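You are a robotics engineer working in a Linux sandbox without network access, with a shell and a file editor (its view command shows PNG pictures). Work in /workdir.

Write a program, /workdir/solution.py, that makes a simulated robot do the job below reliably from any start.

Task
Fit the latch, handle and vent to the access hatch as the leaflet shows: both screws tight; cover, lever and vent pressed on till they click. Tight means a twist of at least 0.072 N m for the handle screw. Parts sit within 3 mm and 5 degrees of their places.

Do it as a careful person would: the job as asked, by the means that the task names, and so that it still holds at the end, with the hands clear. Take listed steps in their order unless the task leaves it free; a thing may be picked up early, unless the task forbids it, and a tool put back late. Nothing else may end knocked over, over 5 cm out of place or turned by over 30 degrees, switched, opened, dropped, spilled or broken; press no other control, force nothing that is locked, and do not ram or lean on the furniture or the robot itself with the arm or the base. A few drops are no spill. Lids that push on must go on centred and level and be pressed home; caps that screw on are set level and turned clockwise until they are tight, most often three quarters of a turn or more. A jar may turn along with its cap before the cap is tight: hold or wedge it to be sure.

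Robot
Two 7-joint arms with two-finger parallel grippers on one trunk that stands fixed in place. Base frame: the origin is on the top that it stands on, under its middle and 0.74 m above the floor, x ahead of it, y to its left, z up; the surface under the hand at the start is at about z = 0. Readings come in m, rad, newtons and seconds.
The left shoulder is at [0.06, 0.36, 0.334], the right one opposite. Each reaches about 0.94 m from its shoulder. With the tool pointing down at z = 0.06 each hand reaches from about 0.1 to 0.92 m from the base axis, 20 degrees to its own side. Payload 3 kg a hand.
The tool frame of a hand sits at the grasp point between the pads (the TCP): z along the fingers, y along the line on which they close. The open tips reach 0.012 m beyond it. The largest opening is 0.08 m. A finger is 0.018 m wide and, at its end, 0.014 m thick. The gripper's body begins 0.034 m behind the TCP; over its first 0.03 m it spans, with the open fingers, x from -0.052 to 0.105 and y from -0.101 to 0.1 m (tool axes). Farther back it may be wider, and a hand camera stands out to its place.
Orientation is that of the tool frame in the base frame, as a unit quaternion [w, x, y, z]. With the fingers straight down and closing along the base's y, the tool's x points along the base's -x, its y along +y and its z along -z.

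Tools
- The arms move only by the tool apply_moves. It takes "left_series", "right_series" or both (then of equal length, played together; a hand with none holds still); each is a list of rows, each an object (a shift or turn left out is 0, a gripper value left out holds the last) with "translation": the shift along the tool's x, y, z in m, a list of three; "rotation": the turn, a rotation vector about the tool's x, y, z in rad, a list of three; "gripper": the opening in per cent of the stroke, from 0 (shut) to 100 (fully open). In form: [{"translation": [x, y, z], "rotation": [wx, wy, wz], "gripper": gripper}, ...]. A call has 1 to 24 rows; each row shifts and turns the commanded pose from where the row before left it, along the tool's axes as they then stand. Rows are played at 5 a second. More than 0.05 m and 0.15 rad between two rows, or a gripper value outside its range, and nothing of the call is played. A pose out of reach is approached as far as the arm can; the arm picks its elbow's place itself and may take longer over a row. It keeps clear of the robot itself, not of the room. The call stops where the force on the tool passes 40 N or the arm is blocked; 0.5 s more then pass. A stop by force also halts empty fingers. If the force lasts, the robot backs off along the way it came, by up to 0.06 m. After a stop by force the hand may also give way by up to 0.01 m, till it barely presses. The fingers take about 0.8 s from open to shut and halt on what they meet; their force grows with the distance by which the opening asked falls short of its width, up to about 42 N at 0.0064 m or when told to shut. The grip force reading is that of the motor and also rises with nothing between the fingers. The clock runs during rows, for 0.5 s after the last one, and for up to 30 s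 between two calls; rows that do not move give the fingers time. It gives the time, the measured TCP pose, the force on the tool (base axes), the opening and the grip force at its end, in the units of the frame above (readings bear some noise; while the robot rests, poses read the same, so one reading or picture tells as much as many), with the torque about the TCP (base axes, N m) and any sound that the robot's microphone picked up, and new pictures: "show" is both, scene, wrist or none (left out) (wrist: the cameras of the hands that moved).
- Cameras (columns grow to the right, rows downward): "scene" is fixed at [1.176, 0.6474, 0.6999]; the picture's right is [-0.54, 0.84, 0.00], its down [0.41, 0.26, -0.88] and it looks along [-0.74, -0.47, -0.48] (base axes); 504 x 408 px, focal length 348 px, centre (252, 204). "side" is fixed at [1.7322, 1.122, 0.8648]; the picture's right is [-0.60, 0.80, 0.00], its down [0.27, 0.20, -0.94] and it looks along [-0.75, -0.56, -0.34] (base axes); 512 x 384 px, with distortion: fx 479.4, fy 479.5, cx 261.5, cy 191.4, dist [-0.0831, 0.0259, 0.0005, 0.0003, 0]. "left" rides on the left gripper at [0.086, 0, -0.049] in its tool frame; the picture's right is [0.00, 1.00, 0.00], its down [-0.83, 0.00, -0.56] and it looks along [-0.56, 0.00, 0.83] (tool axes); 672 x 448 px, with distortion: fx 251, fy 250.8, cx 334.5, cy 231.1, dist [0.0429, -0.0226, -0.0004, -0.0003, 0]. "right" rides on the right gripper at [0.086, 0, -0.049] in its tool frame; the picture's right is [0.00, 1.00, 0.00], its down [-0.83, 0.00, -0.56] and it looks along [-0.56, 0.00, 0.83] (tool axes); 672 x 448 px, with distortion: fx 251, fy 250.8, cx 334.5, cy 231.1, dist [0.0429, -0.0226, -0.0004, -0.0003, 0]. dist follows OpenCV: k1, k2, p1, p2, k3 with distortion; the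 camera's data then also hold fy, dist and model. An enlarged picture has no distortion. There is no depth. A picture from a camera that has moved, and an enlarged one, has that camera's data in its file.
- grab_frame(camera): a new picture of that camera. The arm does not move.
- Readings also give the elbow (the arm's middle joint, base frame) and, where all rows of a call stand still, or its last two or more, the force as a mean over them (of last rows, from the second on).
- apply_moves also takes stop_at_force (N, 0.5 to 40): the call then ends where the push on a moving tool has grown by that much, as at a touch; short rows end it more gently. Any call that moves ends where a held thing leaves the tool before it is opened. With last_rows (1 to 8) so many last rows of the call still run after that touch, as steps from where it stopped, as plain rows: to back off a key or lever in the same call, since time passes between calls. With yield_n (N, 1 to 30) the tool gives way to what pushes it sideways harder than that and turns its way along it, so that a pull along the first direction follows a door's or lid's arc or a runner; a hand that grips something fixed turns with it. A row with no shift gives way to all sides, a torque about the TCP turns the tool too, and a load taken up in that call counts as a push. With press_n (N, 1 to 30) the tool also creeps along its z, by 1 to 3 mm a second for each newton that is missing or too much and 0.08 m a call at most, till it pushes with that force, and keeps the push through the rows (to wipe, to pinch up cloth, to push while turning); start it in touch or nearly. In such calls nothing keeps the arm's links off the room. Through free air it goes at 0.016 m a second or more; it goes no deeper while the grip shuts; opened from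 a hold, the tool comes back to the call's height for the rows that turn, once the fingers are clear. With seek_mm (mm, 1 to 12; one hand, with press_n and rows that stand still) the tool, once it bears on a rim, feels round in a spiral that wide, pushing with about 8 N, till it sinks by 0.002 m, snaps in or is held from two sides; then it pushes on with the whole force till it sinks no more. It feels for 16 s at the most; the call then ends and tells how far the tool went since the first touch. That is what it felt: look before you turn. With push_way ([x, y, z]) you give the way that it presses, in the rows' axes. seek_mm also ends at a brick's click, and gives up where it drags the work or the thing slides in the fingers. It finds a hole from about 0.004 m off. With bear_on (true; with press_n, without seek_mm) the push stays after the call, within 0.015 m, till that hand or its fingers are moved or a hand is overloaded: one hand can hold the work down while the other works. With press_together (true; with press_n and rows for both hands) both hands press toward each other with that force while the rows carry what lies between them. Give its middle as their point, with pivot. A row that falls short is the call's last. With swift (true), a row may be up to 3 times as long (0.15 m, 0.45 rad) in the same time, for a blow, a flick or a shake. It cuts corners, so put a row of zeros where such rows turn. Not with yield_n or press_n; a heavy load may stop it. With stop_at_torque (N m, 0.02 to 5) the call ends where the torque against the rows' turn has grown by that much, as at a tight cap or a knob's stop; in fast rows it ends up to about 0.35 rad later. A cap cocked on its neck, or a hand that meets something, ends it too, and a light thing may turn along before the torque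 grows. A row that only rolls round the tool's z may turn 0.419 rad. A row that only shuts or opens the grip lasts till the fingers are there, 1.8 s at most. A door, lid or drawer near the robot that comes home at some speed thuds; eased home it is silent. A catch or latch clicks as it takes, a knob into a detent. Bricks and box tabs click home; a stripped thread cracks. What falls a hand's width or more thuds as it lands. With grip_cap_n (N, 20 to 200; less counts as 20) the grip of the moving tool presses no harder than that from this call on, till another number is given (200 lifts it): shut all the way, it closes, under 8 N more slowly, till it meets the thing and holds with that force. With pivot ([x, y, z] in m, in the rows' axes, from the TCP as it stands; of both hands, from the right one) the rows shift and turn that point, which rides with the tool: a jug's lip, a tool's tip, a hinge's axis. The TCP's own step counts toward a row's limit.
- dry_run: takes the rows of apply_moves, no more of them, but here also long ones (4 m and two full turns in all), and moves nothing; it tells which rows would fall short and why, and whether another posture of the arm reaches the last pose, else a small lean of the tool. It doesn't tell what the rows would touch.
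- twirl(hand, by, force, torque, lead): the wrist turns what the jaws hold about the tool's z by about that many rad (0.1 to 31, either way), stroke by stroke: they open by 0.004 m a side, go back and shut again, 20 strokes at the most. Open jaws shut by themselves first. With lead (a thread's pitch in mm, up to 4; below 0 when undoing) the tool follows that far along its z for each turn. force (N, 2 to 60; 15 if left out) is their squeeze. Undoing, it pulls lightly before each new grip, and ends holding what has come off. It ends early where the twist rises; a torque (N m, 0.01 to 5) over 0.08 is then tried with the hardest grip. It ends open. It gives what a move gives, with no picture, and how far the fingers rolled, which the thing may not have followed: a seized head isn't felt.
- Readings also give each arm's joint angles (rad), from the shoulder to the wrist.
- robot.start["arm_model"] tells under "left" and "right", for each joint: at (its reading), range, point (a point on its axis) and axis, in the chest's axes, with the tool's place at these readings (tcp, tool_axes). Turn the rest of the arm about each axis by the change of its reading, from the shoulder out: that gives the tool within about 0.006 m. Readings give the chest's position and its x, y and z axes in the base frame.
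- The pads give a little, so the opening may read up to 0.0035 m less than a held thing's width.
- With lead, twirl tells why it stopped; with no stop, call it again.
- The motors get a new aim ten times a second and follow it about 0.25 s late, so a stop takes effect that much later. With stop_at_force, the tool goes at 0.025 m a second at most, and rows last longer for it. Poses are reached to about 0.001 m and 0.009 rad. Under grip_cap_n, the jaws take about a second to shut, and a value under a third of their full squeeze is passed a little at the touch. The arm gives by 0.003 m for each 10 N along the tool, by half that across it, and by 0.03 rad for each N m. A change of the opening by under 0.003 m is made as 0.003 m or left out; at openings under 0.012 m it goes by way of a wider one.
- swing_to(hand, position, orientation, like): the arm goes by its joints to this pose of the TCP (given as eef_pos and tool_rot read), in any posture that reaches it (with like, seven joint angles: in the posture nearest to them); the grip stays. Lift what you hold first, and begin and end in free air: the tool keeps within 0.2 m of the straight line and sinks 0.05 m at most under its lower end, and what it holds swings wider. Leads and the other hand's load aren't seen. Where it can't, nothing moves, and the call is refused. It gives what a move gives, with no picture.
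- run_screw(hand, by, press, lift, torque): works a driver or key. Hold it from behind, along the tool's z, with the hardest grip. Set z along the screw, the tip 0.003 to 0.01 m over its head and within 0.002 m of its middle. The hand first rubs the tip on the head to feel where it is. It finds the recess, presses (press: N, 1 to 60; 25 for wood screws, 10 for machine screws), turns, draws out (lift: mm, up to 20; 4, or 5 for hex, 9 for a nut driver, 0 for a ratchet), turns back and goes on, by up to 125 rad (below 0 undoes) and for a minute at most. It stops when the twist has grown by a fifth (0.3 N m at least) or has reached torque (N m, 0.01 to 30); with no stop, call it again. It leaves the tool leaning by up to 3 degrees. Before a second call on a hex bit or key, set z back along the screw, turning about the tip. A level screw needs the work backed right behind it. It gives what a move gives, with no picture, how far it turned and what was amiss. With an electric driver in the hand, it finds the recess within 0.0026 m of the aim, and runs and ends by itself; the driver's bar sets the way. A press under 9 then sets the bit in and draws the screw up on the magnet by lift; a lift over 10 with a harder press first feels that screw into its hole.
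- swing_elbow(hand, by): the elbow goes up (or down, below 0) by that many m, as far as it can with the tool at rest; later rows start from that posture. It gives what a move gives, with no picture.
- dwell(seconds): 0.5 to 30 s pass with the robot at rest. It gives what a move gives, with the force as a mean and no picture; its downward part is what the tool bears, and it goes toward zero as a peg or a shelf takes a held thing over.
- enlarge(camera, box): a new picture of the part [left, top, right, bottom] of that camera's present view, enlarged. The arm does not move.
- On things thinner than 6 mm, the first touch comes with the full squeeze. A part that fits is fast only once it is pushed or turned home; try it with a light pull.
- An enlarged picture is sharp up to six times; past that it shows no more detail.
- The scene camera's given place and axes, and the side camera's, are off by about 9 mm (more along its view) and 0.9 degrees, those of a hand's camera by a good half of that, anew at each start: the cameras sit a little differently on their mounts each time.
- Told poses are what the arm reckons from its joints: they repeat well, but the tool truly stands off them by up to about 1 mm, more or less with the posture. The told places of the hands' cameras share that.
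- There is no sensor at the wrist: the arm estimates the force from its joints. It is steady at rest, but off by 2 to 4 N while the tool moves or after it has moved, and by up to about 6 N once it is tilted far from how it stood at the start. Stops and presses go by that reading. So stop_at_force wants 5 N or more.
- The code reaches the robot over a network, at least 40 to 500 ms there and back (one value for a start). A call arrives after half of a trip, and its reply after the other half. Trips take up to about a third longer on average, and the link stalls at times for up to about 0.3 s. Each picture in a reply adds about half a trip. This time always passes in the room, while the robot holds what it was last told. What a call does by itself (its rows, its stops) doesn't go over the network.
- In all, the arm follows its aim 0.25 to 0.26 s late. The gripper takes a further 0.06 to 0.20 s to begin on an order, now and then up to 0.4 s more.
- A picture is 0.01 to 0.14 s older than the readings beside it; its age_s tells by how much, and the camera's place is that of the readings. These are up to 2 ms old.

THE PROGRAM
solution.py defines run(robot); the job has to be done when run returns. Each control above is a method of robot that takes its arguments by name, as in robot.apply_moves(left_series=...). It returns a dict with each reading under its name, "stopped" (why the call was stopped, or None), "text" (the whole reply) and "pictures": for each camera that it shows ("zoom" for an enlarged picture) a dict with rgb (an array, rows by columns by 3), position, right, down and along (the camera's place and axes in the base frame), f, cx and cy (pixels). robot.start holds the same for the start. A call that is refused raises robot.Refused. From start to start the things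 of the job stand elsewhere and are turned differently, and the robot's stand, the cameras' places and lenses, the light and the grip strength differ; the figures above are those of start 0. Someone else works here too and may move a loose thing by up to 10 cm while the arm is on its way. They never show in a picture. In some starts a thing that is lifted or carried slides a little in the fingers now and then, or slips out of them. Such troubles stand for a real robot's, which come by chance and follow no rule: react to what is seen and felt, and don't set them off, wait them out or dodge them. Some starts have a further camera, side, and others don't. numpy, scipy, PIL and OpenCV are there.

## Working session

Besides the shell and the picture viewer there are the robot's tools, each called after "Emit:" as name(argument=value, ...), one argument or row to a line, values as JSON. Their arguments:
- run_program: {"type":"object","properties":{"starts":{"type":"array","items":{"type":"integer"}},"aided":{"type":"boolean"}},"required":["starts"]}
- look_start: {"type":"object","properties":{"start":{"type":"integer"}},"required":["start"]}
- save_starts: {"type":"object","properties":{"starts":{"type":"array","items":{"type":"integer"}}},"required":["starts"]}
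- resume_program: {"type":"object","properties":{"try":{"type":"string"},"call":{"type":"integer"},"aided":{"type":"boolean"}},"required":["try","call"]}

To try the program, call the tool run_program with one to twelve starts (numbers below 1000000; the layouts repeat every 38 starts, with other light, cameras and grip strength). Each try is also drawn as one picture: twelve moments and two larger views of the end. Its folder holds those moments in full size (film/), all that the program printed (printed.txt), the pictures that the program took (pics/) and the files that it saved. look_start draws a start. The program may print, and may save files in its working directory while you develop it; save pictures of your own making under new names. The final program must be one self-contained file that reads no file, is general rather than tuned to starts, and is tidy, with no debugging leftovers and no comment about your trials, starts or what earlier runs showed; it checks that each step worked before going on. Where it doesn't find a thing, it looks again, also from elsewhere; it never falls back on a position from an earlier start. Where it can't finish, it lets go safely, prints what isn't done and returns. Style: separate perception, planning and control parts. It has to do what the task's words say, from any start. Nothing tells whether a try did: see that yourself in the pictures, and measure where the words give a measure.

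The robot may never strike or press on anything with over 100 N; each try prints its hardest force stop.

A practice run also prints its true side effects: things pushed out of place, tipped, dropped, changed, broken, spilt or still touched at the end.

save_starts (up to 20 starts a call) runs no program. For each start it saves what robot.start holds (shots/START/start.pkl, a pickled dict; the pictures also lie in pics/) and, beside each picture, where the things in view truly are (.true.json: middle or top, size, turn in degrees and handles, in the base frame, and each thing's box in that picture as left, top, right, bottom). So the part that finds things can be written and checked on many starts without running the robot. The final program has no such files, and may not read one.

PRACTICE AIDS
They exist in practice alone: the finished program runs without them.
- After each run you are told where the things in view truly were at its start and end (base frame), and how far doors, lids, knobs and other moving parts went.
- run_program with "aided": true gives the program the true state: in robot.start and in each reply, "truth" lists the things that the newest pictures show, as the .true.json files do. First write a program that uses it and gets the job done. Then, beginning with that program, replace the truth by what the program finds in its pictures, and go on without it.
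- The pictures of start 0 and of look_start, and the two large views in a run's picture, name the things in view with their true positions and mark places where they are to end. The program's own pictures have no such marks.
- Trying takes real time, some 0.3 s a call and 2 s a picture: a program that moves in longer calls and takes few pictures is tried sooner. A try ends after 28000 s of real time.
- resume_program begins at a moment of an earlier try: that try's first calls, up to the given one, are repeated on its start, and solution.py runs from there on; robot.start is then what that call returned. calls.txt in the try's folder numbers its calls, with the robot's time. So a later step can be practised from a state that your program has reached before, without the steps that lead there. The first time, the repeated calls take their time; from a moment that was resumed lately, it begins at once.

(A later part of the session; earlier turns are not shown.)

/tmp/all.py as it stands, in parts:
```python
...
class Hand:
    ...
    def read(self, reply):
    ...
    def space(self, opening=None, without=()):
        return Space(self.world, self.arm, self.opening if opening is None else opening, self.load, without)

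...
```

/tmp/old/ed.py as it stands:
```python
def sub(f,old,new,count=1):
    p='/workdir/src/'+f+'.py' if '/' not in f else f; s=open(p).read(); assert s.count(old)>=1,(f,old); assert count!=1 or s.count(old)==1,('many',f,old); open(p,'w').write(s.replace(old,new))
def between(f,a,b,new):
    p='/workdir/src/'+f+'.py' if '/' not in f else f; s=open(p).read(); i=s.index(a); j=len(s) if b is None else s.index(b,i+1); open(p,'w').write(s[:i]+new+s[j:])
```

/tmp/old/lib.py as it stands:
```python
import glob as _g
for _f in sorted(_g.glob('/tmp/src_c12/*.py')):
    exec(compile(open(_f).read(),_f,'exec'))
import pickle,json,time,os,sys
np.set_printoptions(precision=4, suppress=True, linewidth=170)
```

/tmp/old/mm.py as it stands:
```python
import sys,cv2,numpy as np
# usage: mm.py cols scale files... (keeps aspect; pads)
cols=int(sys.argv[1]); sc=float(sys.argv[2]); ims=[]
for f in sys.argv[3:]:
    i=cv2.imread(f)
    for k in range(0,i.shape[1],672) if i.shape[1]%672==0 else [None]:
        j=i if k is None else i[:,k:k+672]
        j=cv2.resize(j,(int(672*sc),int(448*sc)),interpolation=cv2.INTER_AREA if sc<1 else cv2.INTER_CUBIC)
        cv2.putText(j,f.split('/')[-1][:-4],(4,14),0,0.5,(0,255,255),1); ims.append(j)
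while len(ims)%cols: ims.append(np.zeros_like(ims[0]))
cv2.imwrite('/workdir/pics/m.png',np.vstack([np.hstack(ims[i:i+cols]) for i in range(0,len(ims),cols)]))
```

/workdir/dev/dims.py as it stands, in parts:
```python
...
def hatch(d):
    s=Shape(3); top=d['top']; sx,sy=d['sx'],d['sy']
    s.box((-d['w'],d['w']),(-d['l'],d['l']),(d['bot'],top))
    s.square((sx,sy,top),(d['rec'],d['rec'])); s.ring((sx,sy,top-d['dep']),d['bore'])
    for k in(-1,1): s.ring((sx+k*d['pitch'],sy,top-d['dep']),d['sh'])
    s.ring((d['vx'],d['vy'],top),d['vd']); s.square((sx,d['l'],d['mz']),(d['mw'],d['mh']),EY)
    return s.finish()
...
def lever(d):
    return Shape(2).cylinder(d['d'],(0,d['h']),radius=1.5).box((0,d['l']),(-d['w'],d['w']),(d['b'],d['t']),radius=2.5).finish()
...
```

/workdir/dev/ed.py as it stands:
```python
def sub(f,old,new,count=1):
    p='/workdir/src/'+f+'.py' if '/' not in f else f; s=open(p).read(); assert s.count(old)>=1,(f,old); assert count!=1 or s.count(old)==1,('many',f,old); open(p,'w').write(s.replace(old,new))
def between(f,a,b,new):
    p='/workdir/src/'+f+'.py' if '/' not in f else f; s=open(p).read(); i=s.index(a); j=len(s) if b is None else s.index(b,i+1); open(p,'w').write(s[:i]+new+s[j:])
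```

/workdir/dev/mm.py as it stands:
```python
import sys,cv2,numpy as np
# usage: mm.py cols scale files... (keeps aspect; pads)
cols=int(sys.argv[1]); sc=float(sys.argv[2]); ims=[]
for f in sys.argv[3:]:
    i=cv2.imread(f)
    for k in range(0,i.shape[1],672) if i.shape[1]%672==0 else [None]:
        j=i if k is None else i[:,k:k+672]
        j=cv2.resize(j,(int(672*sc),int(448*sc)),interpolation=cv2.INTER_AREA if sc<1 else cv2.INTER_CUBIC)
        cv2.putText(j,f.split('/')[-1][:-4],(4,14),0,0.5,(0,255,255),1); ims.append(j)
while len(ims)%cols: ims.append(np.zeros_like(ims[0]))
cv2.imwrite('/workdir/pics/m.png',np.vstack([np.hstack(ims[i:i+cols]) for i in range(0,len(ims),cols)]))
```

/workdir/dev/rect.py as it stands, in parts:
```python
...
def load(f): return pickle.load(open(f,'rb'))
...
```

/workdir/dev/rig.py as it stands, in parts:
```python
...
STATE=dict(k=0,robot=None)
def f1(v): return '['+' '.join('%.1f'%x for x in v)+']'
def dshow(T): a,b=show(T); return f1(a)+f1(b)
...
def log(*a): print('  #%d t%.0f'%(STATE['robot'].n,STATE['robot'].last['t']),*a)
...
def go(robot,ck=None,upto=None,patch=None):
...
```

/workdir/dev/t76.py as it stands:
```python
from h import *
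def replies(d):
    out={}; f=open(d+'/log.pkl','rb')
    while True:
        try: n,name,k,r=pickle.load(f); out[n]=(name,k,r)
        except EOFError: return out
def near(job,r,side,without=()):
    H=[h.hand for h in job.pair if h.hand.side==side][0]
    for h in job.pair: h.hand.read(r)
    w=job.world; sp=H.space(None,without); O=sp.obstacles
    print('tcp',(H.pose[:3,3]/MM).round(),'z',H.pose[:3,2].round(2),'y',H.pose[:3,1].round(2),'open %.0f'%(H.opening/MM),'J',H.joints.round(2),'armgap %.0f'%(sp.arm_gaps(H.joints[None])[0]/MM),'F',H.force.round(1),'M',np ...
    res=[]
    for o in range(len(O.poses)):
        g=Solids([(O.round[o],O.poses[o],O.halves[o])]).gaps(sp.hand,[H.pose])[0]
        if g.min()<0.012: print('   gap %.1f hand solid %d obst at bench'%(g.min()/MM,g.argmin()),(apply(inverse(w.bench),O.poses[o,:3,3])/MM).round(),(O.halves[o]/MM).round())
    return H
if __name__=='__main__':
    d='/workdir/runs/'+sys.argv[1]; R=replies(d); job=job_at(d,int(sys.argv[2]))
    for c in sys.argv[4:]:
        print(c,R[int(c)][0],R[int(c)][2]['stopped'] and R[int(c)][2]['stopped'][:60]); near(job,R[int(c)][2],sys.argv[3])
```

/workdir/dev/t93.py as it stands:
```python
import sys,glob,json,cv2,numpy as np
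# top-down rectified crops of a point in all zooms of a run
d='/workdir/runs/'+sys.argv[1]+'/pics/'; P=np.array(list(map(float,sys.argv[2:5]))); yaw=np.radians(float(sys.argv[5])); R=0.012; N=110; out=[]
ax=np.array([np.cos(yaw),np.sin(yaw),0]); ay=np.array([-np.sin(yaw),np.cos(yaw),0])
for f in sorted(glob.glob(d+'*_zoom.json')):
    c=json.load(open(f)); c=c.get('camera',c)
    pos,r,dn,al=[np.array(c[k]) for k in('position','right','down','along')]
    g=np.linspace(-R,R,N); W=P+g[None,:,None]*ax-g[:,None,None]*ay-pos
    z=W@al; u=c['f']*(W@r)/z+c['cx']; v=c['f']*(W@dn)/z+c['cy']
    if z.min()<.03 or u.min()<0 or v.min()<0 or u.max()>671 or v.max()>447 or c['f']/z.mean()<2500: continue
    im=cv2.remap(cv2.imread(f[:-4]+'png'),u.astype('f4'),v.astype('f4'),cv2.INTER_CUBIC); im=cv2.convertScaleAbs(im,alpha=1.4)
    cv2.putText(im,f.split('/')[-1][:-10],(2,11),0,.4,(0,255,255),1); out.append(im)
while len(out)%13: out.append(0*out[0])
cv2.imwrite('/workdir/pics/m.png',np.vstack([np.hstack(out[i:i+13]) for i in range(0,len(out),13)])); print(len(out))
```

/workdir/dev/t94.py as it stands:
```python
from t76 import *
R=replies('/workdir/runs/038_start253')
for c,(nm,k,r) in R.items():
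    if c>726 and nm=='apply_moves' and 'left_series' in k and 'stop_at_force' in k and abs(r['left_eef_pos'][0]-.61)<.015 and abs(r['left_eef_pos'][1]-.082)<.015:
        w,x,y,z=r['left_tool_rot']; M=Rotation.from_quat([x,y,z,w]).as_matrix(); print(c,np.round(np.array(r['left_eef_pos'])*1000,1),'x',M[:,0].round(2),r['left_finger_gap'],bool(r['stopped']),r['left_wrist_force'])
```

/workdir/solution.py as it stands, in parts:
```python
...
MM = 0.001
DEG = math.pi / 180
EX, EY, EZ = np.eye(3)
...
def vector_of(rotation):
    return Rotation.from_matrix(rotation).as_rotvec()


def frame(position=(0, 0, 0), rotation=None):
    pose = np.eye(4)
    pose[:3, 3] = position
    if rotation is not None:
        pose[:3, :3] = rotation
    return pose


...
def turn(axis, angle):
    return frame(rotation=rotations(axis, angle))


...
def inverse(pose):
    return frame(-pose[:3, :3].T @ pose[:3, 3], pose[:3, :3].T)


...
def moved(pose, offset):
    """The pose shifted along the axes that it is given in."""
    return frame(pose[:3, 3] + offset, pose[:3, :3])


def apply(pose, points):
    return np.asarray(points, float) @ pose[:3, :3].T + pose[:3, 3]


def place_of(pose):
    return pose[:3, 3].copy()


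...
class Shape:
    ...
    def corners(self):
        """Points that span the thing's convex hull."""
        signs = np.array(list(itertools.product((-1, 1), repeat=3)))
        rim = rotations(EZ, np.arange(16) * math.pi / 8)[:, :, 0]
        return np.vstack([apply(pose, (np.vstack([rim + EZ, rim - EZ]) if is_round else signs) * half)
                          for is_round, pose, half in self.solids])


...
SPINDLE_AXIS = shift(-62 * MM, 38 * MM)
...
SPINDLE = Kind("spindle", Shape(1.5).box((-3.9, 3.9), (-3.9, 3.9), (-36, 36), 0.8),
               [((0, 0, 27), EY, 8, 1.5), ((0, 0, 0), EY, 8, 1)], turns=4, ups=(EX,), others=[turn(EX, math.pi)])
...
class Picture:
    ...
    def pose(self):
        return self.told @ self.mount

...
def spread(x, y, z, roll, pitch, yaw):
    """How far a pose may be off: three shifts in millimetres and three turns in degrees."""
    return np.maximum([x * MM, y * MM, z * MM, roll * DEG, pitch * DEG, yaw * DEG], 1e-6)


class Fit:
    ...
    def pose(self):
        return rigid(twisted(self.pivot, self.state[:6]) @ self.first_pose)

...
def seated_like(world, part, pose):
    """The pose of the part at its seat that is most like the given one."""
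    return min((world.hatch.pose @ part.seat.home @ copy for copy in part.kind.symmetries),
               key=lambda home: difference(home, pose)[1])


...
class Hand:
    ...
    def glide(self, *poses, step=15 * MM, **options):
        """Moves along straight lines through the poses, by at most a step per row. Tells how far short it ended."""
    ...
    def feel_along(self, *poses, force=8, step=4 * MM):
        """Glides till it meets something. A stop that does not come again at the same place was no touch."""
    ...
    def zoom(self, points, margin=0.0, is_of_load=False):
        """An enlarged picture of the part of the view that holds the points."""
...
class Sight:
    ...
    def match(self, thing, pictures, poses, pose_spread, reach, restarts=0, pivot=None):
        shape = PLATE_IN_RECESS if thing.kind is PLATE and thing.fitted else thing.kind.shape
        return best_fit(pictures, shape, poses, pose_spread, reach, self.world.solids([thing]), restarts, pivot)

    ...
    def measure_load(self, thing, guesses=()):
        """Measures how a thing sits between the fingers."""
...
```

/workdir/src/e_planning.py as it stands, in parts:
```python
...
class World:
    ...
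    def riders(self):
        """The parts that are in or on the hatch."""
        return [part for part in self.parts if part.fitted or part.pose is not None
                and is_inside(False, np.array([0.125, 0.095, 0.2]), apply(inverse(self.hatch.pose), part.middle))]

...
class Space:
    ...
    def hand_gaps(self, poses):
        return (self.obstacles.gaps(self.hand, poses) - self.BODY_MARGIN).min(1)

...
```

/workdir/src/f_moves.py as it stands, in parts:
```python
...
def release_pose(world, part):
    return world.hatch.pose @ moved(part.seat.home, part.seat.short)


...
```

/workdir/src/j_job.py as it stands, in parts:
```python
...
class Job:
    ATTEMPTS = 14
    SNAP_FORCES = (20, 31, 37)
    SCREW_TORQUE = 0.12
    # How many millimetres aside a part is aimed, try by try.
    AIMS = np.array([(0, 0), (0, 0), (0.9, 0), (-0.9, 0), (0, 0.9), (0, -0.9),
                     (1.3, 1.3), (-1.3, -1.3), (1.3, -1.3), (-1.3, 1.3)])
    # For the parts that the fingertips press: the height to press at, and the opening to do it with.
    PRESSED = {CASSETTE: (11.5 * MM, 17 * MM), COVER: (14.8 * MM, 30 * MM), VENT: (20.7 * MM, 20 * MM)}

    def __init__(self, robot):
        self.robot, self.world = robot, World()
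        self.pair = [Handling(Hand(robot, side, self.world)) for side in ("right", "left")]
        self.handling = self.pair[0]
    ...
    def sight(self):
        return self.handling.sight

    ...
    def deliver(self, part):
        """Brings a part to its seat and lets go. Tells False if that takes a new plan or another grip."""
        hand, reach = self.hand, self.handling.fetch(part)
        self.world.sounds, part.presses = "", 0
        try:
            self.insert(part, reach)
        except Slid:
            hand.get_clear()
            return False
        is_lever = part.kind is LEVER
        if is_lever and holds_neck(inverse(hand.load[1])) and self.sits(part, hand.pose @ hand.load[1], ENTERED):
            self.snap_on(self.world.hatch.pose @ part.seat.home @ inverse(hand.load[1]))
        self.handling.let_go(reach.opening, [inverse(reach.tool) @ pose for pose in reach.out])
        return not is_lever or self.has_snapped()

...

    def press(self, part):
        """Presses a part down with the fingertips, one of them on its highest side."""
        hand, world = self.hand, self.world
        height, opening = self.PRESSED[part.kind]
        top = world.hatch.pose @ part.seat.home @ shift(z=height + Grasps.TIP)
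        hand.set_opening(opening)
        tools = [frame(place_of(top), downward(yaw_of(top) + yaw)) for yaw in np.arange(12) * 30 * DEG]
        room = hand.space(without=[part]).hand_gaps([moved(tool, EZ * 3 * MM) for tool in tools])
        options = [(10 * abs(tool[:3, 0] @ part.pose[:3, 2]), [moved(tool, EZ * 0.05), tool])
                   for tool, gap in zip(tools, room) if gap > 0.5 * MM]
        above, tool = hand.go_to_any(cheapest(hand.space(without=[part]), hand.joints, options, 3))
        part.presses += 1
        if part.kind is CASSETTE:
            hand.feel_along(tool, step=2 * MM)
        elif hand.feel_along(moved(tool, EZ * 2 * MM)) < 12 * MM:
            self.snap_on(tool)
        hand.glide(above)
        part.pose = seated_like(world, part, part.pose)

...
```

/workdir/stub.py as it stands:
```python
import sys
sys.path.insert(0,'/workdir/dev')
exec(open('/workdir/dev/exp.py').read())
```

```bash
cd /workdir; cp stub.py solution.py; cat > dev/exp.py <<'EOF'
from rig import *
class Stop(BaseException): pass
def run(robot):
    def patch(job):
        def snap_on(tool):
            hand,w,S=job.hand,job.world,job.sight; sp=[p for p in w.parts if p.kind is SPINDLE][0]
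            axis=w.hatch.pose@SPINDLE_AXIS; base=hand.aim
            at=lambda a,z=0: moved(axis@turn(EZ,a*DEG)@inverse(axis)@base,EZ*z*MM)
            def look(tag):
                home=seated_like(w,sp,sp.pose)
                pic=hand.zoom(apply(home,SPINDLE.corners[SPINDLE.corners[:,2]*home[2,2]>0]),8*MM)
                f=S.match(sp,[pic],[frame(place_of(home))@turn(EZ,a*DEG)@frame(-place_of(home))@home for a in (-12,-6,0,6,12)],spread(1,1,0.3,0.3,0.3,4),1.5*MM,2)
                s=vector_of((f.pose@inverse(home))[:3,:3])[2]/DEG
                log('EXP',tag,'spindle %.1f score %.2f share %.2f count %d'%(s,f.score,f.share,f.count)); return s
            hand.glide(at(0,22),step=6*MM); s=look('start')
            for a in (6,10,14,18,-4,-8,-12,8):
                hand.glide(at(s,22)); short=hand.feel_along(at(s),step=3*MM)
                if short>2*MM: log('EXP no entry',short); hand.glide(at(s,22)); continue
                hand.glide(at(a),step=3*MM); log('EXP turned',a,'F',f1(hand.force),'M',np.round(STATE['robot'].last[hand.side+'_ft_torque'],2))
                hand.glide(at(a,22),step=6*MM); hand.glide(at(0,22)); S.measure_load(job.handling.held)
                log('EXP lever',dshow(inverse(w.hatch.pose)@hand.pose@hand.load[1])); s=look(a)
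            raise Stop
        job.snap_on=snap_on
    try: go(robot,ck='/workdir/runs/039_start300/my/ck_9.pkl',patch=patch)
    except Stop: pass
EOF
cat dev/lib.py | head -20
```

```text
import glob as _g
for _f in sorted(_g.glob('/workdir/src/*.py')):
    exec(compile(open(_f).read(),_f,'exec'))
import pickle,json,time,os,sys
np.set_printoptions(precision=4, suppress=True, linewidth=170)
```

Emit:
resume_program(
  try="039_start300",
  call=360,
)

```text
start 300: the program ran to its end; ended at 915 s after 190 calls; force stops 0; side effects: hatch lever is still touched; picture: runs/042_start300/film.png
truly, at the start (base frame, m): access hatch middle [0.544, 0.105, 0.029], turned 180.0 degrees; tubular latch middle [0.566, 0.264, 0.009], turned 106.0 degrees; square spindle middle [0.261, 0.212, 0.04], turned 180.0 degrees; spring cassette middle [0.772, 0.139, 0.005], turned 17.0 degrees; inner rose plate middle [0.763, 0.068, 0.005], turned -81.0 degrees; handle screw middle [0.492, 0.272, 0.003], turned 2.0 degrees; handle screw middle [0.45, 0.286, 0.003], turned -158.0 degrees; rose cover middle [0.67, 0.298, 0.008], turned 175.0 degrees; lever handle middle [0.199, 0.27, 0.01], turned -161.0 degrees; round vent middle [0.764, 0.303, 0.011], turned -34.0 degrees; access hatch leaflet middle [0.528, -0.114, 0.203], turned 180.0 degrees; electric cross screwdriver middle [0.293, 0.091, 0.159], turned 180.0 degrees; way bar (green end pushed in: it drives in; red: o middle [0.293, 0.096, 0.108], slid to 0.005 (shut -0.005, open 0.005); heating manifold leaflet middle [0.522, -0.331, 0.203], turned 0.0 degrees; electric cross screwdriver shaft middle [0.293, 0.09, 0.055], turned to -0.0 degrees (shut 0.0, open 360.0)
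truly, at the end (base frame, m): access hatch middle [0.544, 0.105, 0.029], turned 179.0 degrees; tubular latch middle [0.484, 0.175, 0.031], turned 179.0 degrees; square spindle middle [0.484, 0.149, 0.054], turned -179.0 degrees; spring cassette middle [0.484, 0.149, 0.045], turned 30.0 degrees; inner rose plate middle [0.483, 0.149, 0.056], turned -1.0 degrees; handle screw middle [0.463, 0.148, 0.052], turned -87.0 degrees; handle screw middle [0.502, 0.148, 0.052], turned -144.0 degrees; rose cover middle [0.483, 0.148, 0.062], turned 180.0 degrees; lever handle middle [0.471, 0.098, 0.119], turned 167.0 degrees; round vent middle [0.764, 0.303, 0.011], turned -34.0 degrees; way bar (green end pushed in: it drives in; red: o middle [0.291, 0.096, 0.108], slid to 0.005 (shut -0.005, open 0.005); electric cross screwdriver middle [0.29, 0.091, 0.159], turned 180.0 degrees; electric cross screwdriver shaft middle [0.293, 0.09, 0.055], turned to -4561.2 degrees (shut 0.0, open 360.0); access hatch leaflet middle [0.528, -0.114, 0.203], turned 180.0 degrees; heating manifold leaflet middle [0.522, -0.331, 0.203], turned 0.0 degrees
truly, parts that move: way bar (green end pushed in: it drives in; red: o slides from -5 (shut) to 5 (open) mm: 5 at the start, 5 to 5 on the way, 5 at the end; electric cross screwdriver shaft turns from 0 (shut) to 360 (open) degrees: -0 at the start, -4561.2 to -0 on the way, -4561.2 at the end
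```

```bash
cd /workdir; grep -E "EXP|REPLY" runs/042_start300/log.txt | tail -32 | cut -c1-150; cd runs/042_start300/my; python3 /workdir/dev/mm.py 4 0.5 $(ls *look_spindle* | head -8)
```

```text
  #503 t862 EXP start spindle -12.0 score 0.00 share 0.00 count 0
  #505 t865 REPLY row 5 (left hand): touch as was asked; the commanded pose no  z 111.1 F [-0.4 -0.3 -0.3]
  #507 t868 REPLY row 4 (left hand): touch as was asked; the commanded pose no  z 108.8 F [0.0 -0.9 -1.4]
  #509 t870 REPLY row 3 (left hand): touch as was asked; the commanded pose no  z 108.9 F [0.0 -1.0 -1.4]
  #509 t870 EXP no entry 0.012599016566500455
  #512 t873 REPLY row 5 (left hand): touch as was asked; the commanded pose no  z 108.9 F [2.1 -1.3 1.5]
  #514 t875 REPLY row 4 (left hand): touch as was asked; the commanded pose no  z 108.9 F [-1.7 -1.0 1.0]
  #514 t875 EXP no entry 0.012593575763781105
  #518 t884 EXP turned 14 F [-1.9 -1.5 -2.4] M [ 0.2  -0.09  0.03]
  #521 t886 EXP lever [-62.7 38.0 97.5][0.2 0.6 -89.9]
  #522 t886 EXP 14 spindle -12.0 score 0.00 share 0.00 count 0
  #524 t890 REPLY row 6 (left hand): touch as was asked; the commanded pose no  z 109.2 F [-0.7 -0.1 0.3]
  #526 t892 REPLY row 3 (left hand): touch as was asked; the commanded pose no  z 110.3 F [1.4 -1.4 -2.9]
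  #526 t892 EXP no entry 0.013996345630809174
  #529 t895 REPLY row 6 (left hand): touch as was asked; the commanded pose no  z 109.1 F [0.4 -0.3 0.9]
  #531 t897 REPLY row 4 (left hand): touch as was asked; the commanded pose no  z 108.9 F [-0.6 -1.5 -1.8]
  #531 t897 EXP no entry 0.012596807571303612
  #534 t901 REPLY row 6 (left hand): touch as was asked; the commanded pose no  z 109.2 F [0.3 -0.8 0.3]
  #536 t903 REPLY row 4 (left hand): touch as was asked; the commanded pose no  z 109.1 F [1.4 -1.2 -1.4]
  #536 t903 EXP no entry 0.012843044188257598
  #539 t907 REPLY row 5 (left hand): touch as was asked; the commanded pose no  z 111.0 F [0.6 -0.7 2.0]
  #541 t909 REPLY row 3 (left hand): touch as was asked; the commanded pose no  z 111.0 F [0.4 -0.7 -0.5]
  #541 t909 EXP no entry 0.01473917934102228
  #544 t912 REPLY row 5 (left hand): touch as was asked; the commanded pose no  z 109.1 F [1.1 -1.0 0.5]
  #546 t914 REPLY row 3 (left hand): touch as was asked; the commanded pose no  z 109.0 F [-0.6 -0.4 1.0]
  #546 t914 EXP no entry 0.012718462525295912
```

View /workdir/pics/m.png

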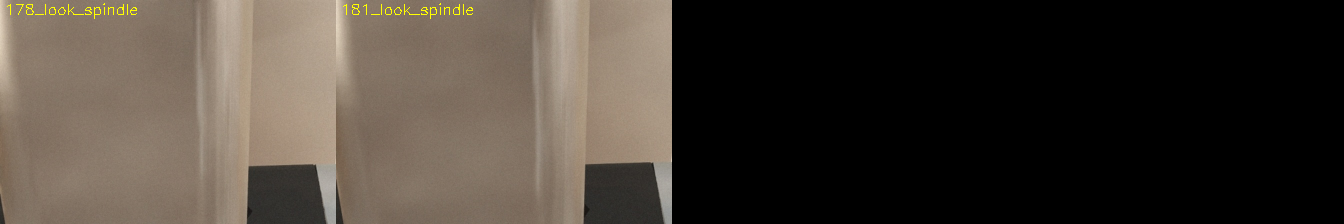

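```bash
cd /workdir; python3 - <<'EOF'
s=open('dev/exp.py').read()
s=s.replace("""                home=seated_like(w,sp,sp.pose)
""","""                home=seated_like(w,sp,sp.pose); hand.glide(at(0,26),moved(at(0,26),base[:3,1]*28*MM))
""").replace("f.count)); return s","f.count)); hand.glide(at(0,26)); return s").replace("(-12,-6,0,6,12)","(0,-12,-6,6,12)").replace("(6,10,14,18,-4,-8,-12,8)","(7,10,14,18,-4,-8,-12,-16,8,10)")
s=s.replace("; S.measure_load(job.handling.held)","").replace("log('EXP lever',dshow(inverse(w.hatch.pose)@hand.pose@hand.load[1])); ","")
open('dev/exp.py','w').write(s)
EOF
```

```text
(no output)
```

Emit:
resume_program(
  try="039_start300",
  call=360,
)

```text
start 300: the program ran to its end; ended at 899 s after 189 calls; force stops 0; side effects: hatch lever is still touched; picture: runs/043_start300/film.png
truly, at the start (base frame, m): access hatch middle [0.544, 0.105, 0.029], turned 180.0 degrees; tubular latch middle [0.566, 0.264, 0.009], turned 106.0 degrees; square spindle middle [0.261, 0.212, 0.04], turned 180.0 degrees; spring cassette middle [0.772, 0.139, 0.005], turned 17.0 degrees; inner rose plate middle [0.763, 0.068, 0.005], turned -81.0 degrees; handle screw middle [0.492, 0.272, 0.003], turned 2.0 degrees; handle screw middle [0.45, 0.286, 0.003], turned -158.0 degrees; rose cover middle [0.67, 0.298, 0.008], turned 175.0 degrees; lever handle middle [0.199, 0.27, 0.01], turned -161.0 degrees; round vent middle [0.764, 0.303, 0.011], turned -34.0 degrees; access hatch leaflet middle [0.528, -0.114, 0.203], turned 180.0 degrees; electric cross screwdriver middle [0.293, 0.091, 0.159], turned 180.0 degrees; way bar (green end pushed in: it drives in; red: o middle [0.293, 0.096, 0.108], slid to 0.005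 (shut -0.005, open 0.005); heating manifold leaflet middle [0.522, -0.331, 0.203], turned 0.0 degrees; electric cross screwdriver shaft middle [0.293, 0.09, 0.055], turned to -0.0 degrees (shut 0.0, open 360.0)
truly, at the end (base frame, m): access hatch middle [0.544, 0.105, 0.029], turned 179.0 degrees; tubular latch middle [0.484, 0.174, 0.031], turned 179.0 degrees; square spindle middle [0.484, 0.148, 0.054], turned -172.0 degrees; inner rose plate middle [0.483, 0.149, 0.056], turned -1.0 degrees; rose cover middle [0.483, 0.148, 0.062], turned 180.0 degrees; lever handle middle [0.483, 0.097, 0.122], turned 180.0 degrees; round vent middle [0.764, 0.303, 0.011], turned -34.0 degrees; electric cross screwdriver middle [0.29, 0.091, 0.159], turned 180.0 degrees; access hatch leaflet middle [0.528, -0.114, 0.203], turned 180.0 degrees; heating manifold leaflet middle [0.522, -0.331, 0.203], turned 0.0 degrees
truly, parts that move: way bar (green end pushed in: it drives in; red: o slides from -5 (shut) to 5 (open) mm: 5 at the start, 5 to 5 on the way, 5 at the end; electric cross screwdriver shaft turns from 0 (shut) to 360 (open) degrees: -0 at the start, -4561.2 to -0 on the way, -4561.2 at the end
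T fit the lever: the lever slipped out of the fingers.
```

```bash
cd /workdir; grep -E "EXP" runs/043_start300/log.txt | tail -32 | cut -c1-150; cd runs/043_start300/my; python3 /workdir/dev/mm.py 4 0.5 $(ls *look_spindle* | head -12)
```

```text
  #467 t797 EXP start spindle 0.0 score 0.00 share 0.00 count 0
  #471 t803 EXP turned 7 F [1.9 -0.5 -1.7] M [-0.02  0.22  0.01]
  #475 t807 EXP 7 spindle 0.0 score 0.00 share 0.00 count 0
  #479 t813 EXP turned 10 F [0.0 -0.7 -1.9] M [ 0.02  0.21 -0.01]
  #483 t817 EXP 10 spindle 0.0 score 0.00 share 0.00 count 0
  #487 t824 EXP turned 14 F [-1.0 -0.7 -0.4] M [0.19 0.03 0.07]
  #491 t828 EXP 14 spindle 0.0 score 0.00 share 0.00 count 0
  #495 t836 EXP turned 18 F [-1.7 0.9 -0.2] M [0.09 0.11 0.03]
  #499 t840 EXP 18 spindle 0.0 score 0.00 share 0.00 count 0
  #503 t845 EXP turned -4 F [0.0 -0.7 -1.6] M [ 0.2   0.09 -0.02]
  #507 t849 EXP -4 spindle 0.0 score 0.00 share 0.00 count 0
  #512 t855 EXP no entry 0.014943806841067223
  #516 t861 EXP turned -12 F [0.1 -0.3 -0.8] M [ 0.06  0.04 -0.02]
  #520 t865 EXP -12 spindle 0.0 score 0.00 share 0.00 count 0
  #524 t872 EXP turned -16 F [-0.5 -0.9 -1.7] M [0.16 0.28 0.07]
  #528 t876 EXP -16 spindle 0.0 score 0.00 share 0.00 count 0
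  #534 t884 EXP turned 8 F [-1.3 -0.4 -3.3] M [0.13 0.   0.03]
  #538 t888 EXP 8 spindle 0.0 score 0.00 share 0.00 count 0
  #542 t894 EXP turned 10 F [0.4 -1.6 -2.1] M [0.21 0.25 0.03]
  #546 t898 EXP 10 spindle 0.0 score 0.00 share 0.00 count 0
```

View /workdir/pics/m.png

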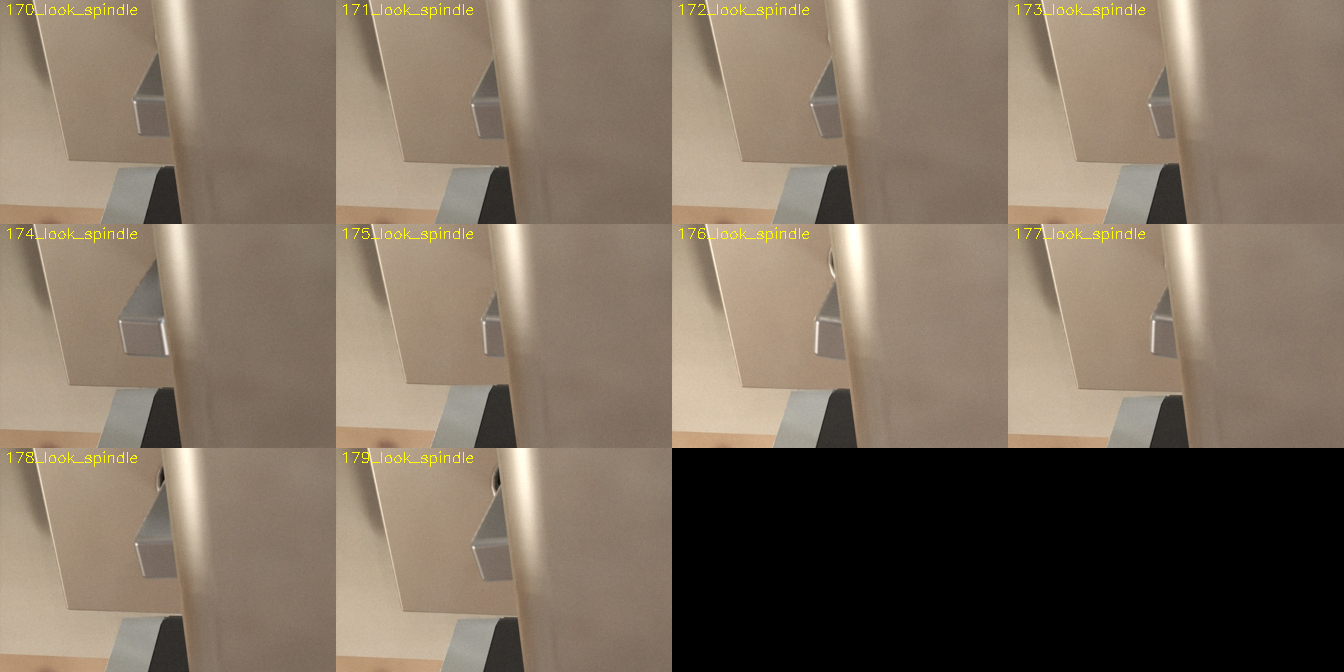

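```bash
cd /workdir/dev; sed -e 's/N=110/N=260/; s/R=0.012/R=0.009/; s/%13/%5/; s/i+13/i+5/; s/len(out),13/len(out),5/; s/<2500/<2500 or int(f.split("\/")[-1][:-10])<int(sys.argv[6])/' t93.py > t94.py; ls ../runs/043_start300/pics | grep zoom.png | tail -11 | tr '\n' ' '; python3 t94.py 043_start300 0.484 0.148 0.090 179 $(ls ../runs/043_start300/pics | grep zoom.png | tail -10 | head -1 | cut -c1-3)
```

```text
514_zoom.png 519_zoom.png 527_zoom.png 535_zoom.png 544_zoom.png 552_zoom.png 560_zoom.png 573_zoom.png 582_zoom.png 592_zoom.png 600_zoom.png 10
```

View /workdir/pics/m.png

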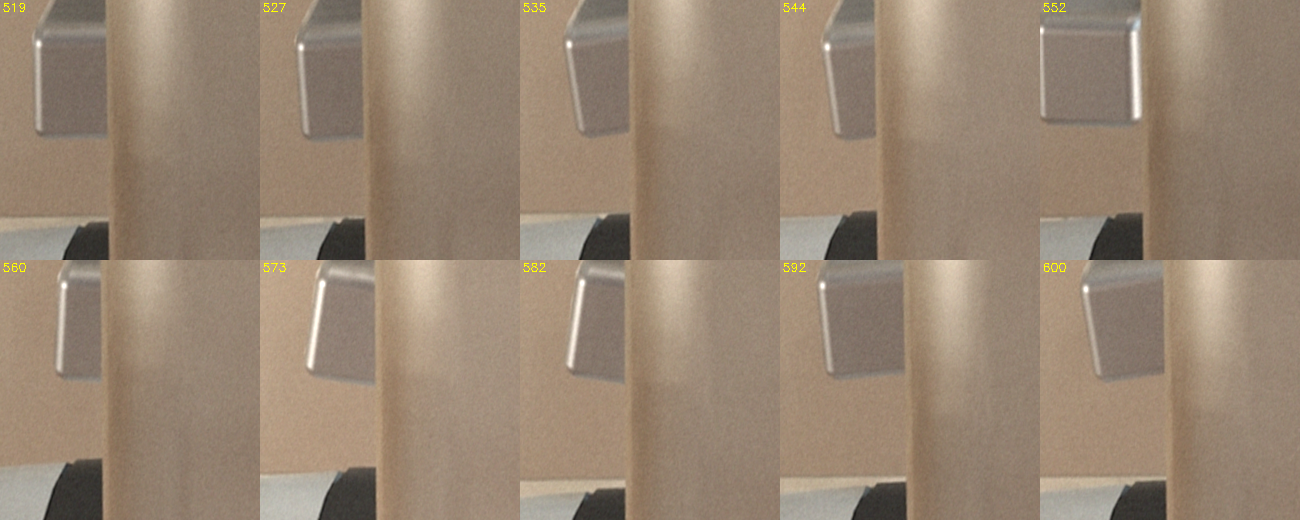

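```bash
cd /workdir/dev; python3 - <<'EOF'
from ed import *
sub('j_job',"""            self.snap_on(self.world.hatch.pose @ part.seat.home @ inverse(hand.load[1]))
""","""            self.press_lever(part)
""")
sub('j_job',"""    def press(self, part):
""",'''    def press_lever(self, lever):
        """Presses the held lever on. First it is rocked to and fro, since the spindle has play and may stand turned."""
        hand, home = self.hand, self.world.hatch.pose @ lever.seat.home
        tools = [home @ turn(EZ, angle) @ inverse(home) @ hand.aim for angle in (self.ROCK, -self.ROCK, 0)]
        is_free = hand.space(without=self.world.riders()).hand_gaps(tools) > 0
        for tool in (*itertools.compress(tools[:2], is_free), tools[2]):
            hand.glide(tool, step=4 * MM)
        self.snap_on(home @ inverse(hand.load[1]))

    def press(self, part):
''')
sub('j_job',"    SCREW_TORQUE = 0.12\n","    SCREW_TORQUE = 0.12\n    ROCK = 4.5 * DEG\n")
EOF
grep -n "def hand_gaps" -B2 -A8 ../src/e_planning.py
cat > exp.py <<'EOF'
from rig import *
import os
def run(robot):
    def patch(job):
        real=job.press_lever
        def press_lever(lever):
            hand,w=job.hand,job.world
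            axis=w.hatch.pose@SPINDLE_AXIS; base=hand.aim
            at=lambda a,z=0: moved(axis@turn(EZ,a*DEG)@inverse(axis)@base,EZ*z*MM)
            hand.glide(at(TW),step=3*MM); hand.glide(at(TW,22),step=6*MM); hand.glide(at(0,22)); job.sight.measure_load(lever)
            end=release_pose(w,lever)@inverse(hand.load[1]); hand.glide(moved(end,EZ*.02)); log('EXP entry',hand.feel_along(end,step=3*MM))
            real(lever)
        job.press_lever=press_lever
    go(robot,ck=CK,patch=patch,upto=10)
TW=10; CK='/workdir/runs/039_start300/my/ck_9.pkl'
EOF
```

```text
175-        self.carried = None if load is None else Solids(load[0].shape.placed(load[1]))
176-
177:    def hand_gaps(self, poses):
178-        return (self.obstacles.gaps(self.hand, poses) - self.BODY_MARGIN).min(1)
179-
180-    def gaps(self, poses):
181-        """The clearance in free air, which begins above whatever may lie on the bench unnoticed."""
182-        gaps = np.minimum(self.hand_gaps(poses), self.hand.lowest(poses) - self.CLUTTER)
183-        if self.load is not None:
184-            gaps = np.min([gaps, self.obstacles.gaps(self.carried, poses).min(1),
185-                           self.carried.lowest(poses) - self.CLUTTER], 0)
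```

Emit:
resume_program(
  try="039_start300",
  call=360,
)

```text
start 300: the program crashed; ended at 744 s after 89 calls; force stops 0; side effects: none; picture: runs/044_start300/film.png
truly, at the start (base frame, m): access hatch middle [0.544, 0.105, 0.029], turned 180.0 degrees; tubular latch middle [0.566, 0.264, 0.009], turned 106.0 degrees; square spindle middle [0.261, 0.212, 0.04], turned 180.0 degrees; spring cassette middle [0.772, 0.139, 0.005], turned 17.0 degrees; inner rose plate middle [0.763, 0.068, 0.005], turned -81.0 degrees; handle screw middle [0.492, 0.272, 0.003], turned 2.0 degrees; handle screw middle [0.45, 0.286, 0.003], turned -158.0 degrees; rose cover middle [0.67, 0.298, 0.008], turned 175.0 degrees; lever handle middle [0.199, 0.27, 0.01], turned -161.0 degrees; round vent middle [0.764, 0.303, 0.011], turned -34.0 degrees; access hatch leaflet middle [0.528, -0.114, 0.203], turned 180.0 degrees; electric cross screwdriver middle [0.293, 0.091, 0.159], turned 180.0 degrees; way bar (green end pushed in: it drives in; red: o middle [0.293, 0.096, 0.108], slid to 0.005 (shut -0.005, open 0.005); heating manifold leaflet middle [0.522, -0.331, 0.203], turned 0.0 degrees; electric cross screwdriver shaft middle [0.293, 0.09, 0.055], turned to -0.0 degrees (shut 0.0, open 360.0)
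truly, at the end (base frame, m): access hatch middle [0.544, 0.105, 0.029], turned 179.0 degrees; tubular latch middle [0.484, 0.175, 0.031], turned 179.0 degrees; square spindle middle [0.483, 0.149, 0.054], turned -177.0 degrees; inner rose plate middle [0.483, 0.149, 0.056], turned -1.0 degrees; rose cover middle [0.483, 0.148, 0.062], turned 180.0 degrees; lever handle middle [0.483, 0.097, 0.091], turned 180.0 degrees; round vent middle [0.764, 0.303, 0.011], turned -34.0 degrees; electric cross screwdriver middle [0.29, 0.091, 0.159], turned 180.0 degrees; way bar (green end pushed in: it drives in; red: o middle [0.291, 0.096, 0.108], slid to 0.005 (shut -0.005, open 0.005); access hatch leaflet middle [0.528, -0.114, 0.203], turned 180.0 degrees; heating manifold leaflet middle [0.522, -0.331, 0.203], turned 0.0 degrees
truly, parts that move: way bar (green end pushed in: it drives in; red: o slides from -5 (shut) to 5 (open) mm: 5 at the start, 5 to 5 on the way, 5 at the end; electric cross screwdriver shaft turns from 0 (shut) to 360 (open) degrees: -0 at the start, -4561.2 to -0 on the way, -4561.2 at the end
Traceback (most recent call last):
  File "<string>", line 14, in run
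  File "/workdir/dev/rig.py", line 72, in go
    checkpoint(str(i+1),robot,(job,i+1,STATE['k']))
    ~~~~~~~~~~^^^^^^^^^^^^^^^^^^^^^^^^^^^^^^^^^^^^^
  File "/workdir/dev/h.py", line 50, in checkpoint
    P(open(f'my/ck_{tag}.pkl','wb')).dump((robot.n,robot.truth,state)); print(' ck',tag,'call',robot.n)
    ~~~~~~~~~~~~~~~~~~~~~~~~~~~~~~~~~~~~~^^^^^^^^^^^^^^^^^^^^^^^^^^^^^
AttributeError: Can't get local object 'run.<locals>.patch.<locals>.press_lever'
```

```bash
cd /workdir/dev; python3 - <<'EOF'
from ed import *
sub('j_job',"ROCK = 4.5 * DEG","ROCK = 7 * DEG")
sub('/workdir/dev/exp.py',"            real(lever)\n","            del job.press_lever; real(lever)\n")
EOF
```

```text
(no output)
```

Emit:
resume_program(
  try="039_start300",
  call=360,
)

```text
start 300: the program ran to its end; ended at 751 s after 93 calls; force stops 0; side effects: none; picture: runs/045_start300/film.png
truly, at the start (base frame, m): access hatch middle [0.544, 0.105, 0.029], turned 180.0 degrees; tubular latch middle [0.566, 0.264, 0.009], turned 106.0 degrees; square spindle middle [0.261, 0.212, 0.04], turned 180.0 degrees; spring cassette middle [0.772, 0.139, 0.005], turned 17.0 degrees; inner rose plate middle [0.763, 0.068, 0.005], turned -81.0 degrees; handle screw middle [0.492, 0.272, 0.003], turned 2.0 degrees; handle screw middle [0.45, 0.286, 0.003], turned -158.0 degrees; rose cover middle [0.67, 0.298, 0.008], turned 175.0 degrees; lever handle middle [0.199, 0.27, 0.01], turned -161.0 degrees; round vent middle [0.764, 0.303, 0.011], turned -34.0 degrees; access hatch leaflet middle [0.528, -0.114, 0.203], turned 180.0 degrees; electric cross screwdriver middle [0.293, 0.091, 0.159], turned 180.0 degrees; way bar (green end pushed in: it drives in; red: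 o middle [0.293, 0.096, 0.108], slid to 0.005 (shut -0.005, open 0.005); heating manifold leaflet middle [0.522, -0.331, 0.203], turned 0.0 degrees; electric cross screwdriver shaft middle [0.293, 0.09, 0.055], turned to -0.0 degrees (shut 0.0, open 360.0)
truly, at the end (base frame, m): access hatch middle [0.544, 0.105, 0.029], turned 179.0 degrees; tubular latch middle [0.484, 0.176, 0.031], turned 179.0 degrees; square spindle middle [0.483, 0.149, 0.054], turned 180.0 degrees; inner rose plate middle [0.483, 0.149, 0.056], turned -1.0 degrees; rose cover middle [0.483, 0.149, 0.062], turned 180.0 degrees; lever handle middle [0.482, 0.098, 0.091], turned 180.0 degrees; round vent middle [0.764, 0.303, 0.011], turned -34.0 degrees; electric cross screwdriver middle [0.29, 0.091, 0.159], turned 180.0 degrees; way bar (green end pushed in: it drives in; red: o middle [0.291, 0.096, 0.108], slid to 0.005 (shut -0.005, open 0.005); access hatch leaflet middle [0.528, -0.114, 0.203], turned 180.0 degrees; heating manifold leaflet middle [0.522, -0.331, 0.203], turned 0.0 degrees
truly, parts that move: way bar (green end pushed in: it drives in; red: o slides from -5 (shut) to 5 (open) mm: 5 at the start, 5 to 5 on the way, 5 at the end; electric cross screwdriver shaft turns from 0 (shut) to 360 (open) degrees: -0 at the start, -4561.2 to -0 on the way, -4561.2 at the end
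END real 196 calls 451 t 750.6
```

```bash
cd /workdir/dev; sed -i "s#^TW=.*#TW=-10; CK='/workdir/runs/039_start279/my/ck_9.pkl'#" exp.py
```

```text
(no output)
```

Emit:
resume_program(
  try="039_start279",
  call=447,
)

```text
start 279: the program ran to its end; ended at 881 s after 61 calls; force stops 1, the hardest at 40 N; side effects: none; picture: runs/046_start279/film.png
truly, at the start (base frame, m): access hatch middle [0.6, 0.125, 0.029], turned -178.0 degrees; tubular latch middle [0.665, 0.296, 0.009], turned 180.0 degrees; square spindle middle [0.311, 0.212, 0.04], turned 180.0 degrees; spring cassette middle [0.539, 0.31, 0.005], turned -159.0 degrees; inner rose plate middle [0.787, 0.109, 0.005], turned 69.0 degrees; handle screw middle [0.404, 0.168, 0.003], turned 37.0 degrees; handle screw middle [0.323, 0.156, 0.003], turned -130.0 degrees; rose cover middle [0.76, 0.295, 0.008], turned -177.0 degrees; lever handle middle [0.276, 0.322, 0.01], turned -155.0 degrees; round vent middle [0.788, 0.201, 0.011], turned -19.0 degrees; access hatch leaflet middle [0.578, -0.114, 0.203], turned 180.0 degrees; electric cross screwdriver middle [0.343, 0.091, 0.159], turned 180.0 degrees; way bar (green end pushed in: it drives in; red: o middle [0.343, 0.096, 0.108], slid to 0.005 (shut -0.005, open 0.005); heating manifold leaflet middle [0.572, -0.331, 0.203], turned 0.0 degrees; electric cross screwdriver shaft middle [0.343, 0.09, 0.055], turned to -0.0 degrees (shut 0.0, open 360.0)
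truly, at the end (base frame, m): access hatch middle [0.626, 0.112, 0.029], turned -179.0 degrees; tubular latch middle [0.563, 0.18, 0.031], turned -179.0 degrees; square spindle middle [0.564, 0.154, 0.054], turned -91.0 degrees; spring cassette middle [0.564, 0.154, 0.045], turned -148.0 degrees; inner rose plate middle [0.79, 0.119, 0.005], turned 69.0 degrees; handle screw middle [0.544, 0.153, 0.052], turned 20.0 degrees; handle screw middle [0.586, 0.143, 0.055], turned -4.0 degrees; rose cover middle [0.563, 0.153, 0.062], turned -179.0 degrees; lever handle middle [0.564, 0.102, 0.091], turned -179.0 degrees; round vent middle [0.788, 0.201, 0.011], turned -19.0 degrees; electric cross screwdriver middle [0.342, 0.092, 0.159], turned -180.0 degrees; access hatch leaflet middle [0.578, -0.114, 0.203], turned 180.0 degrees; way bar (green end pushed in: it drives in; red: o middle [0.342, 0.096, 0.108], slid to 0.005 (shut -0.005, open 0.005); electric cross screwdriver shaft middle [0.343, 0.09, 0.055], turned to -5518.1 degrees (shut 0.0, open 360.0); flow knob middle [0.98, 0.16, 0.013], turned 180.0 degrees
truly, parts that move: way bar (green end pushed in: it drives in; red: o slides from -5 (shut) to 5 (open) mm: 5 at the start, 5 to 5 on the way, 5 at the end; electric cross screwdriver shaft turns from 0 (shut) to 360 (open) degrees: -0 at the start, -5518.1 to -0 on the way, -5518.1 at the end
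END real 124 calls 508 t 880.6
```

```bash
cd /workdir; sed -n '/STEP 4/,/STEP 5/p' runs/039_start279/log.txt | cut -c1-140 | tail -22; cd runs/039_start279/my; python3 /workdir/dev/mm.py 4 0.5 $(ls *inspect_plate* | tail -1) $(ls *inspect_screw* | tail -1); cp /workdir/pics/m.png /tmp/a.png; cd ../..; python3 - <<'EOF'
import cv2,numpy as np
a=cv2.imread('/tmp/a.png'); f=[cv2.imread(f'/workdir/runs/{d}/film.png')[600:1000,:640] for d in ('039_start279','046_start279')]
b=np.hstack(f); b=cv2.resize(b,(a.shape[1],int(b.shape[0]*a.shape[1]/b.shape[1]))); cv2.imwrite('/workdir/pics/m.png',np.vstack([a,b]))
EOF
```

```text
  #193 t304 52 refit_hatch hatch s0.58 sh0.29 d [-0.0 -0.2 0.0][0.0 0.0 -0.1]
  #193 t304 53 inspect plate s0.49 sh0.67 d [-0.8 -0.5 -5.0][0.9 -0.2 0.3]
  #193 t304 54 inspect plate s0.48 sh0.67 d [-0.6 -0.7 -5.2][1.0 -0.4 0.1]
  #197 t311 55 confirm plate s0.02 sh1.00 d [0.3 -0.3 -0.0][-0.0 0.0 0.8]
  #197 t311 56 confirm plate s0.02 sh1.00 d [2.0 -4.5 0.1][8.5 -3.2 -0.9]
  #207 t326 57 confirm plate s0.89 sh1.00 d [0.1 -0.3 -0.2][0.3 0.3 0.0]
  #207 t326 TAKE rose plate lean 0 open 60  tcp [0.0 0.0 16.7]
  #210 t331 58 glance plate s0.90 sh0.86 d [0.0 0.3 -0.3][-0.0 0.0 0.1]
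  #215 t338 59 measure_load plate s0.93 sh0.91 d [0.3 -0.1 1.5][-0.1 2.3 -0.1]
  #215 t338 60 measure_load plate s0.92 sh0.91 d [-0.1 -0.0 -3.0][-0.1 0.1 0.0]
  #215 t338 gap 51.3
  #218 t341 61 measure_load plate s0.89 sh0.91 d [-0.0 0.0 -0.0][-0.1 0.1 -0.0]
  #218 t341 62 measure_load plate s0.89 sh0.91 d [-0.1 -0.0 -3.0][-0.0 -0.0 -0.0]
  #219 t341 63 refit_hatch hatch s0.95 sh0.27 d [0.3 0.1 -0.0][0.0 0.0 0.0]
  #221 t342 64 measure_load plate s0.92 sh0.91 d [0.1 0.0 -0.1][-0.0 0.1 -0.0]
  #221 t342 65 measure_load plate s0.92 sh0.91 d [-0.1 0.0 -3.0][-0.0 -0.0 0.0]
  #222 t342 66 refit_hatch hatch s0.95 sh0.23 d [0.0 0.1 -0.0][0.0 0.0 -0.0]
  #224 t347 LETGO rose plate lean 2 F [-0.9 0.1 0.3] at [-62.2 38.1 52.8][-0.2 -0.2 -0.0]
  #231 t355 67 refit_hatch hatch s0.79 sh0.30 d [-0.3 -0.2 -0.0][0.0 -0.0 0.0]
  #231 t355 68 inspect plate s0.92 sh0.78 d [-0.2 0.3 -0.9][0.5 0.7 -0.3]
 ck 5 call 231
STEP 5 fit the first screw real 464
```

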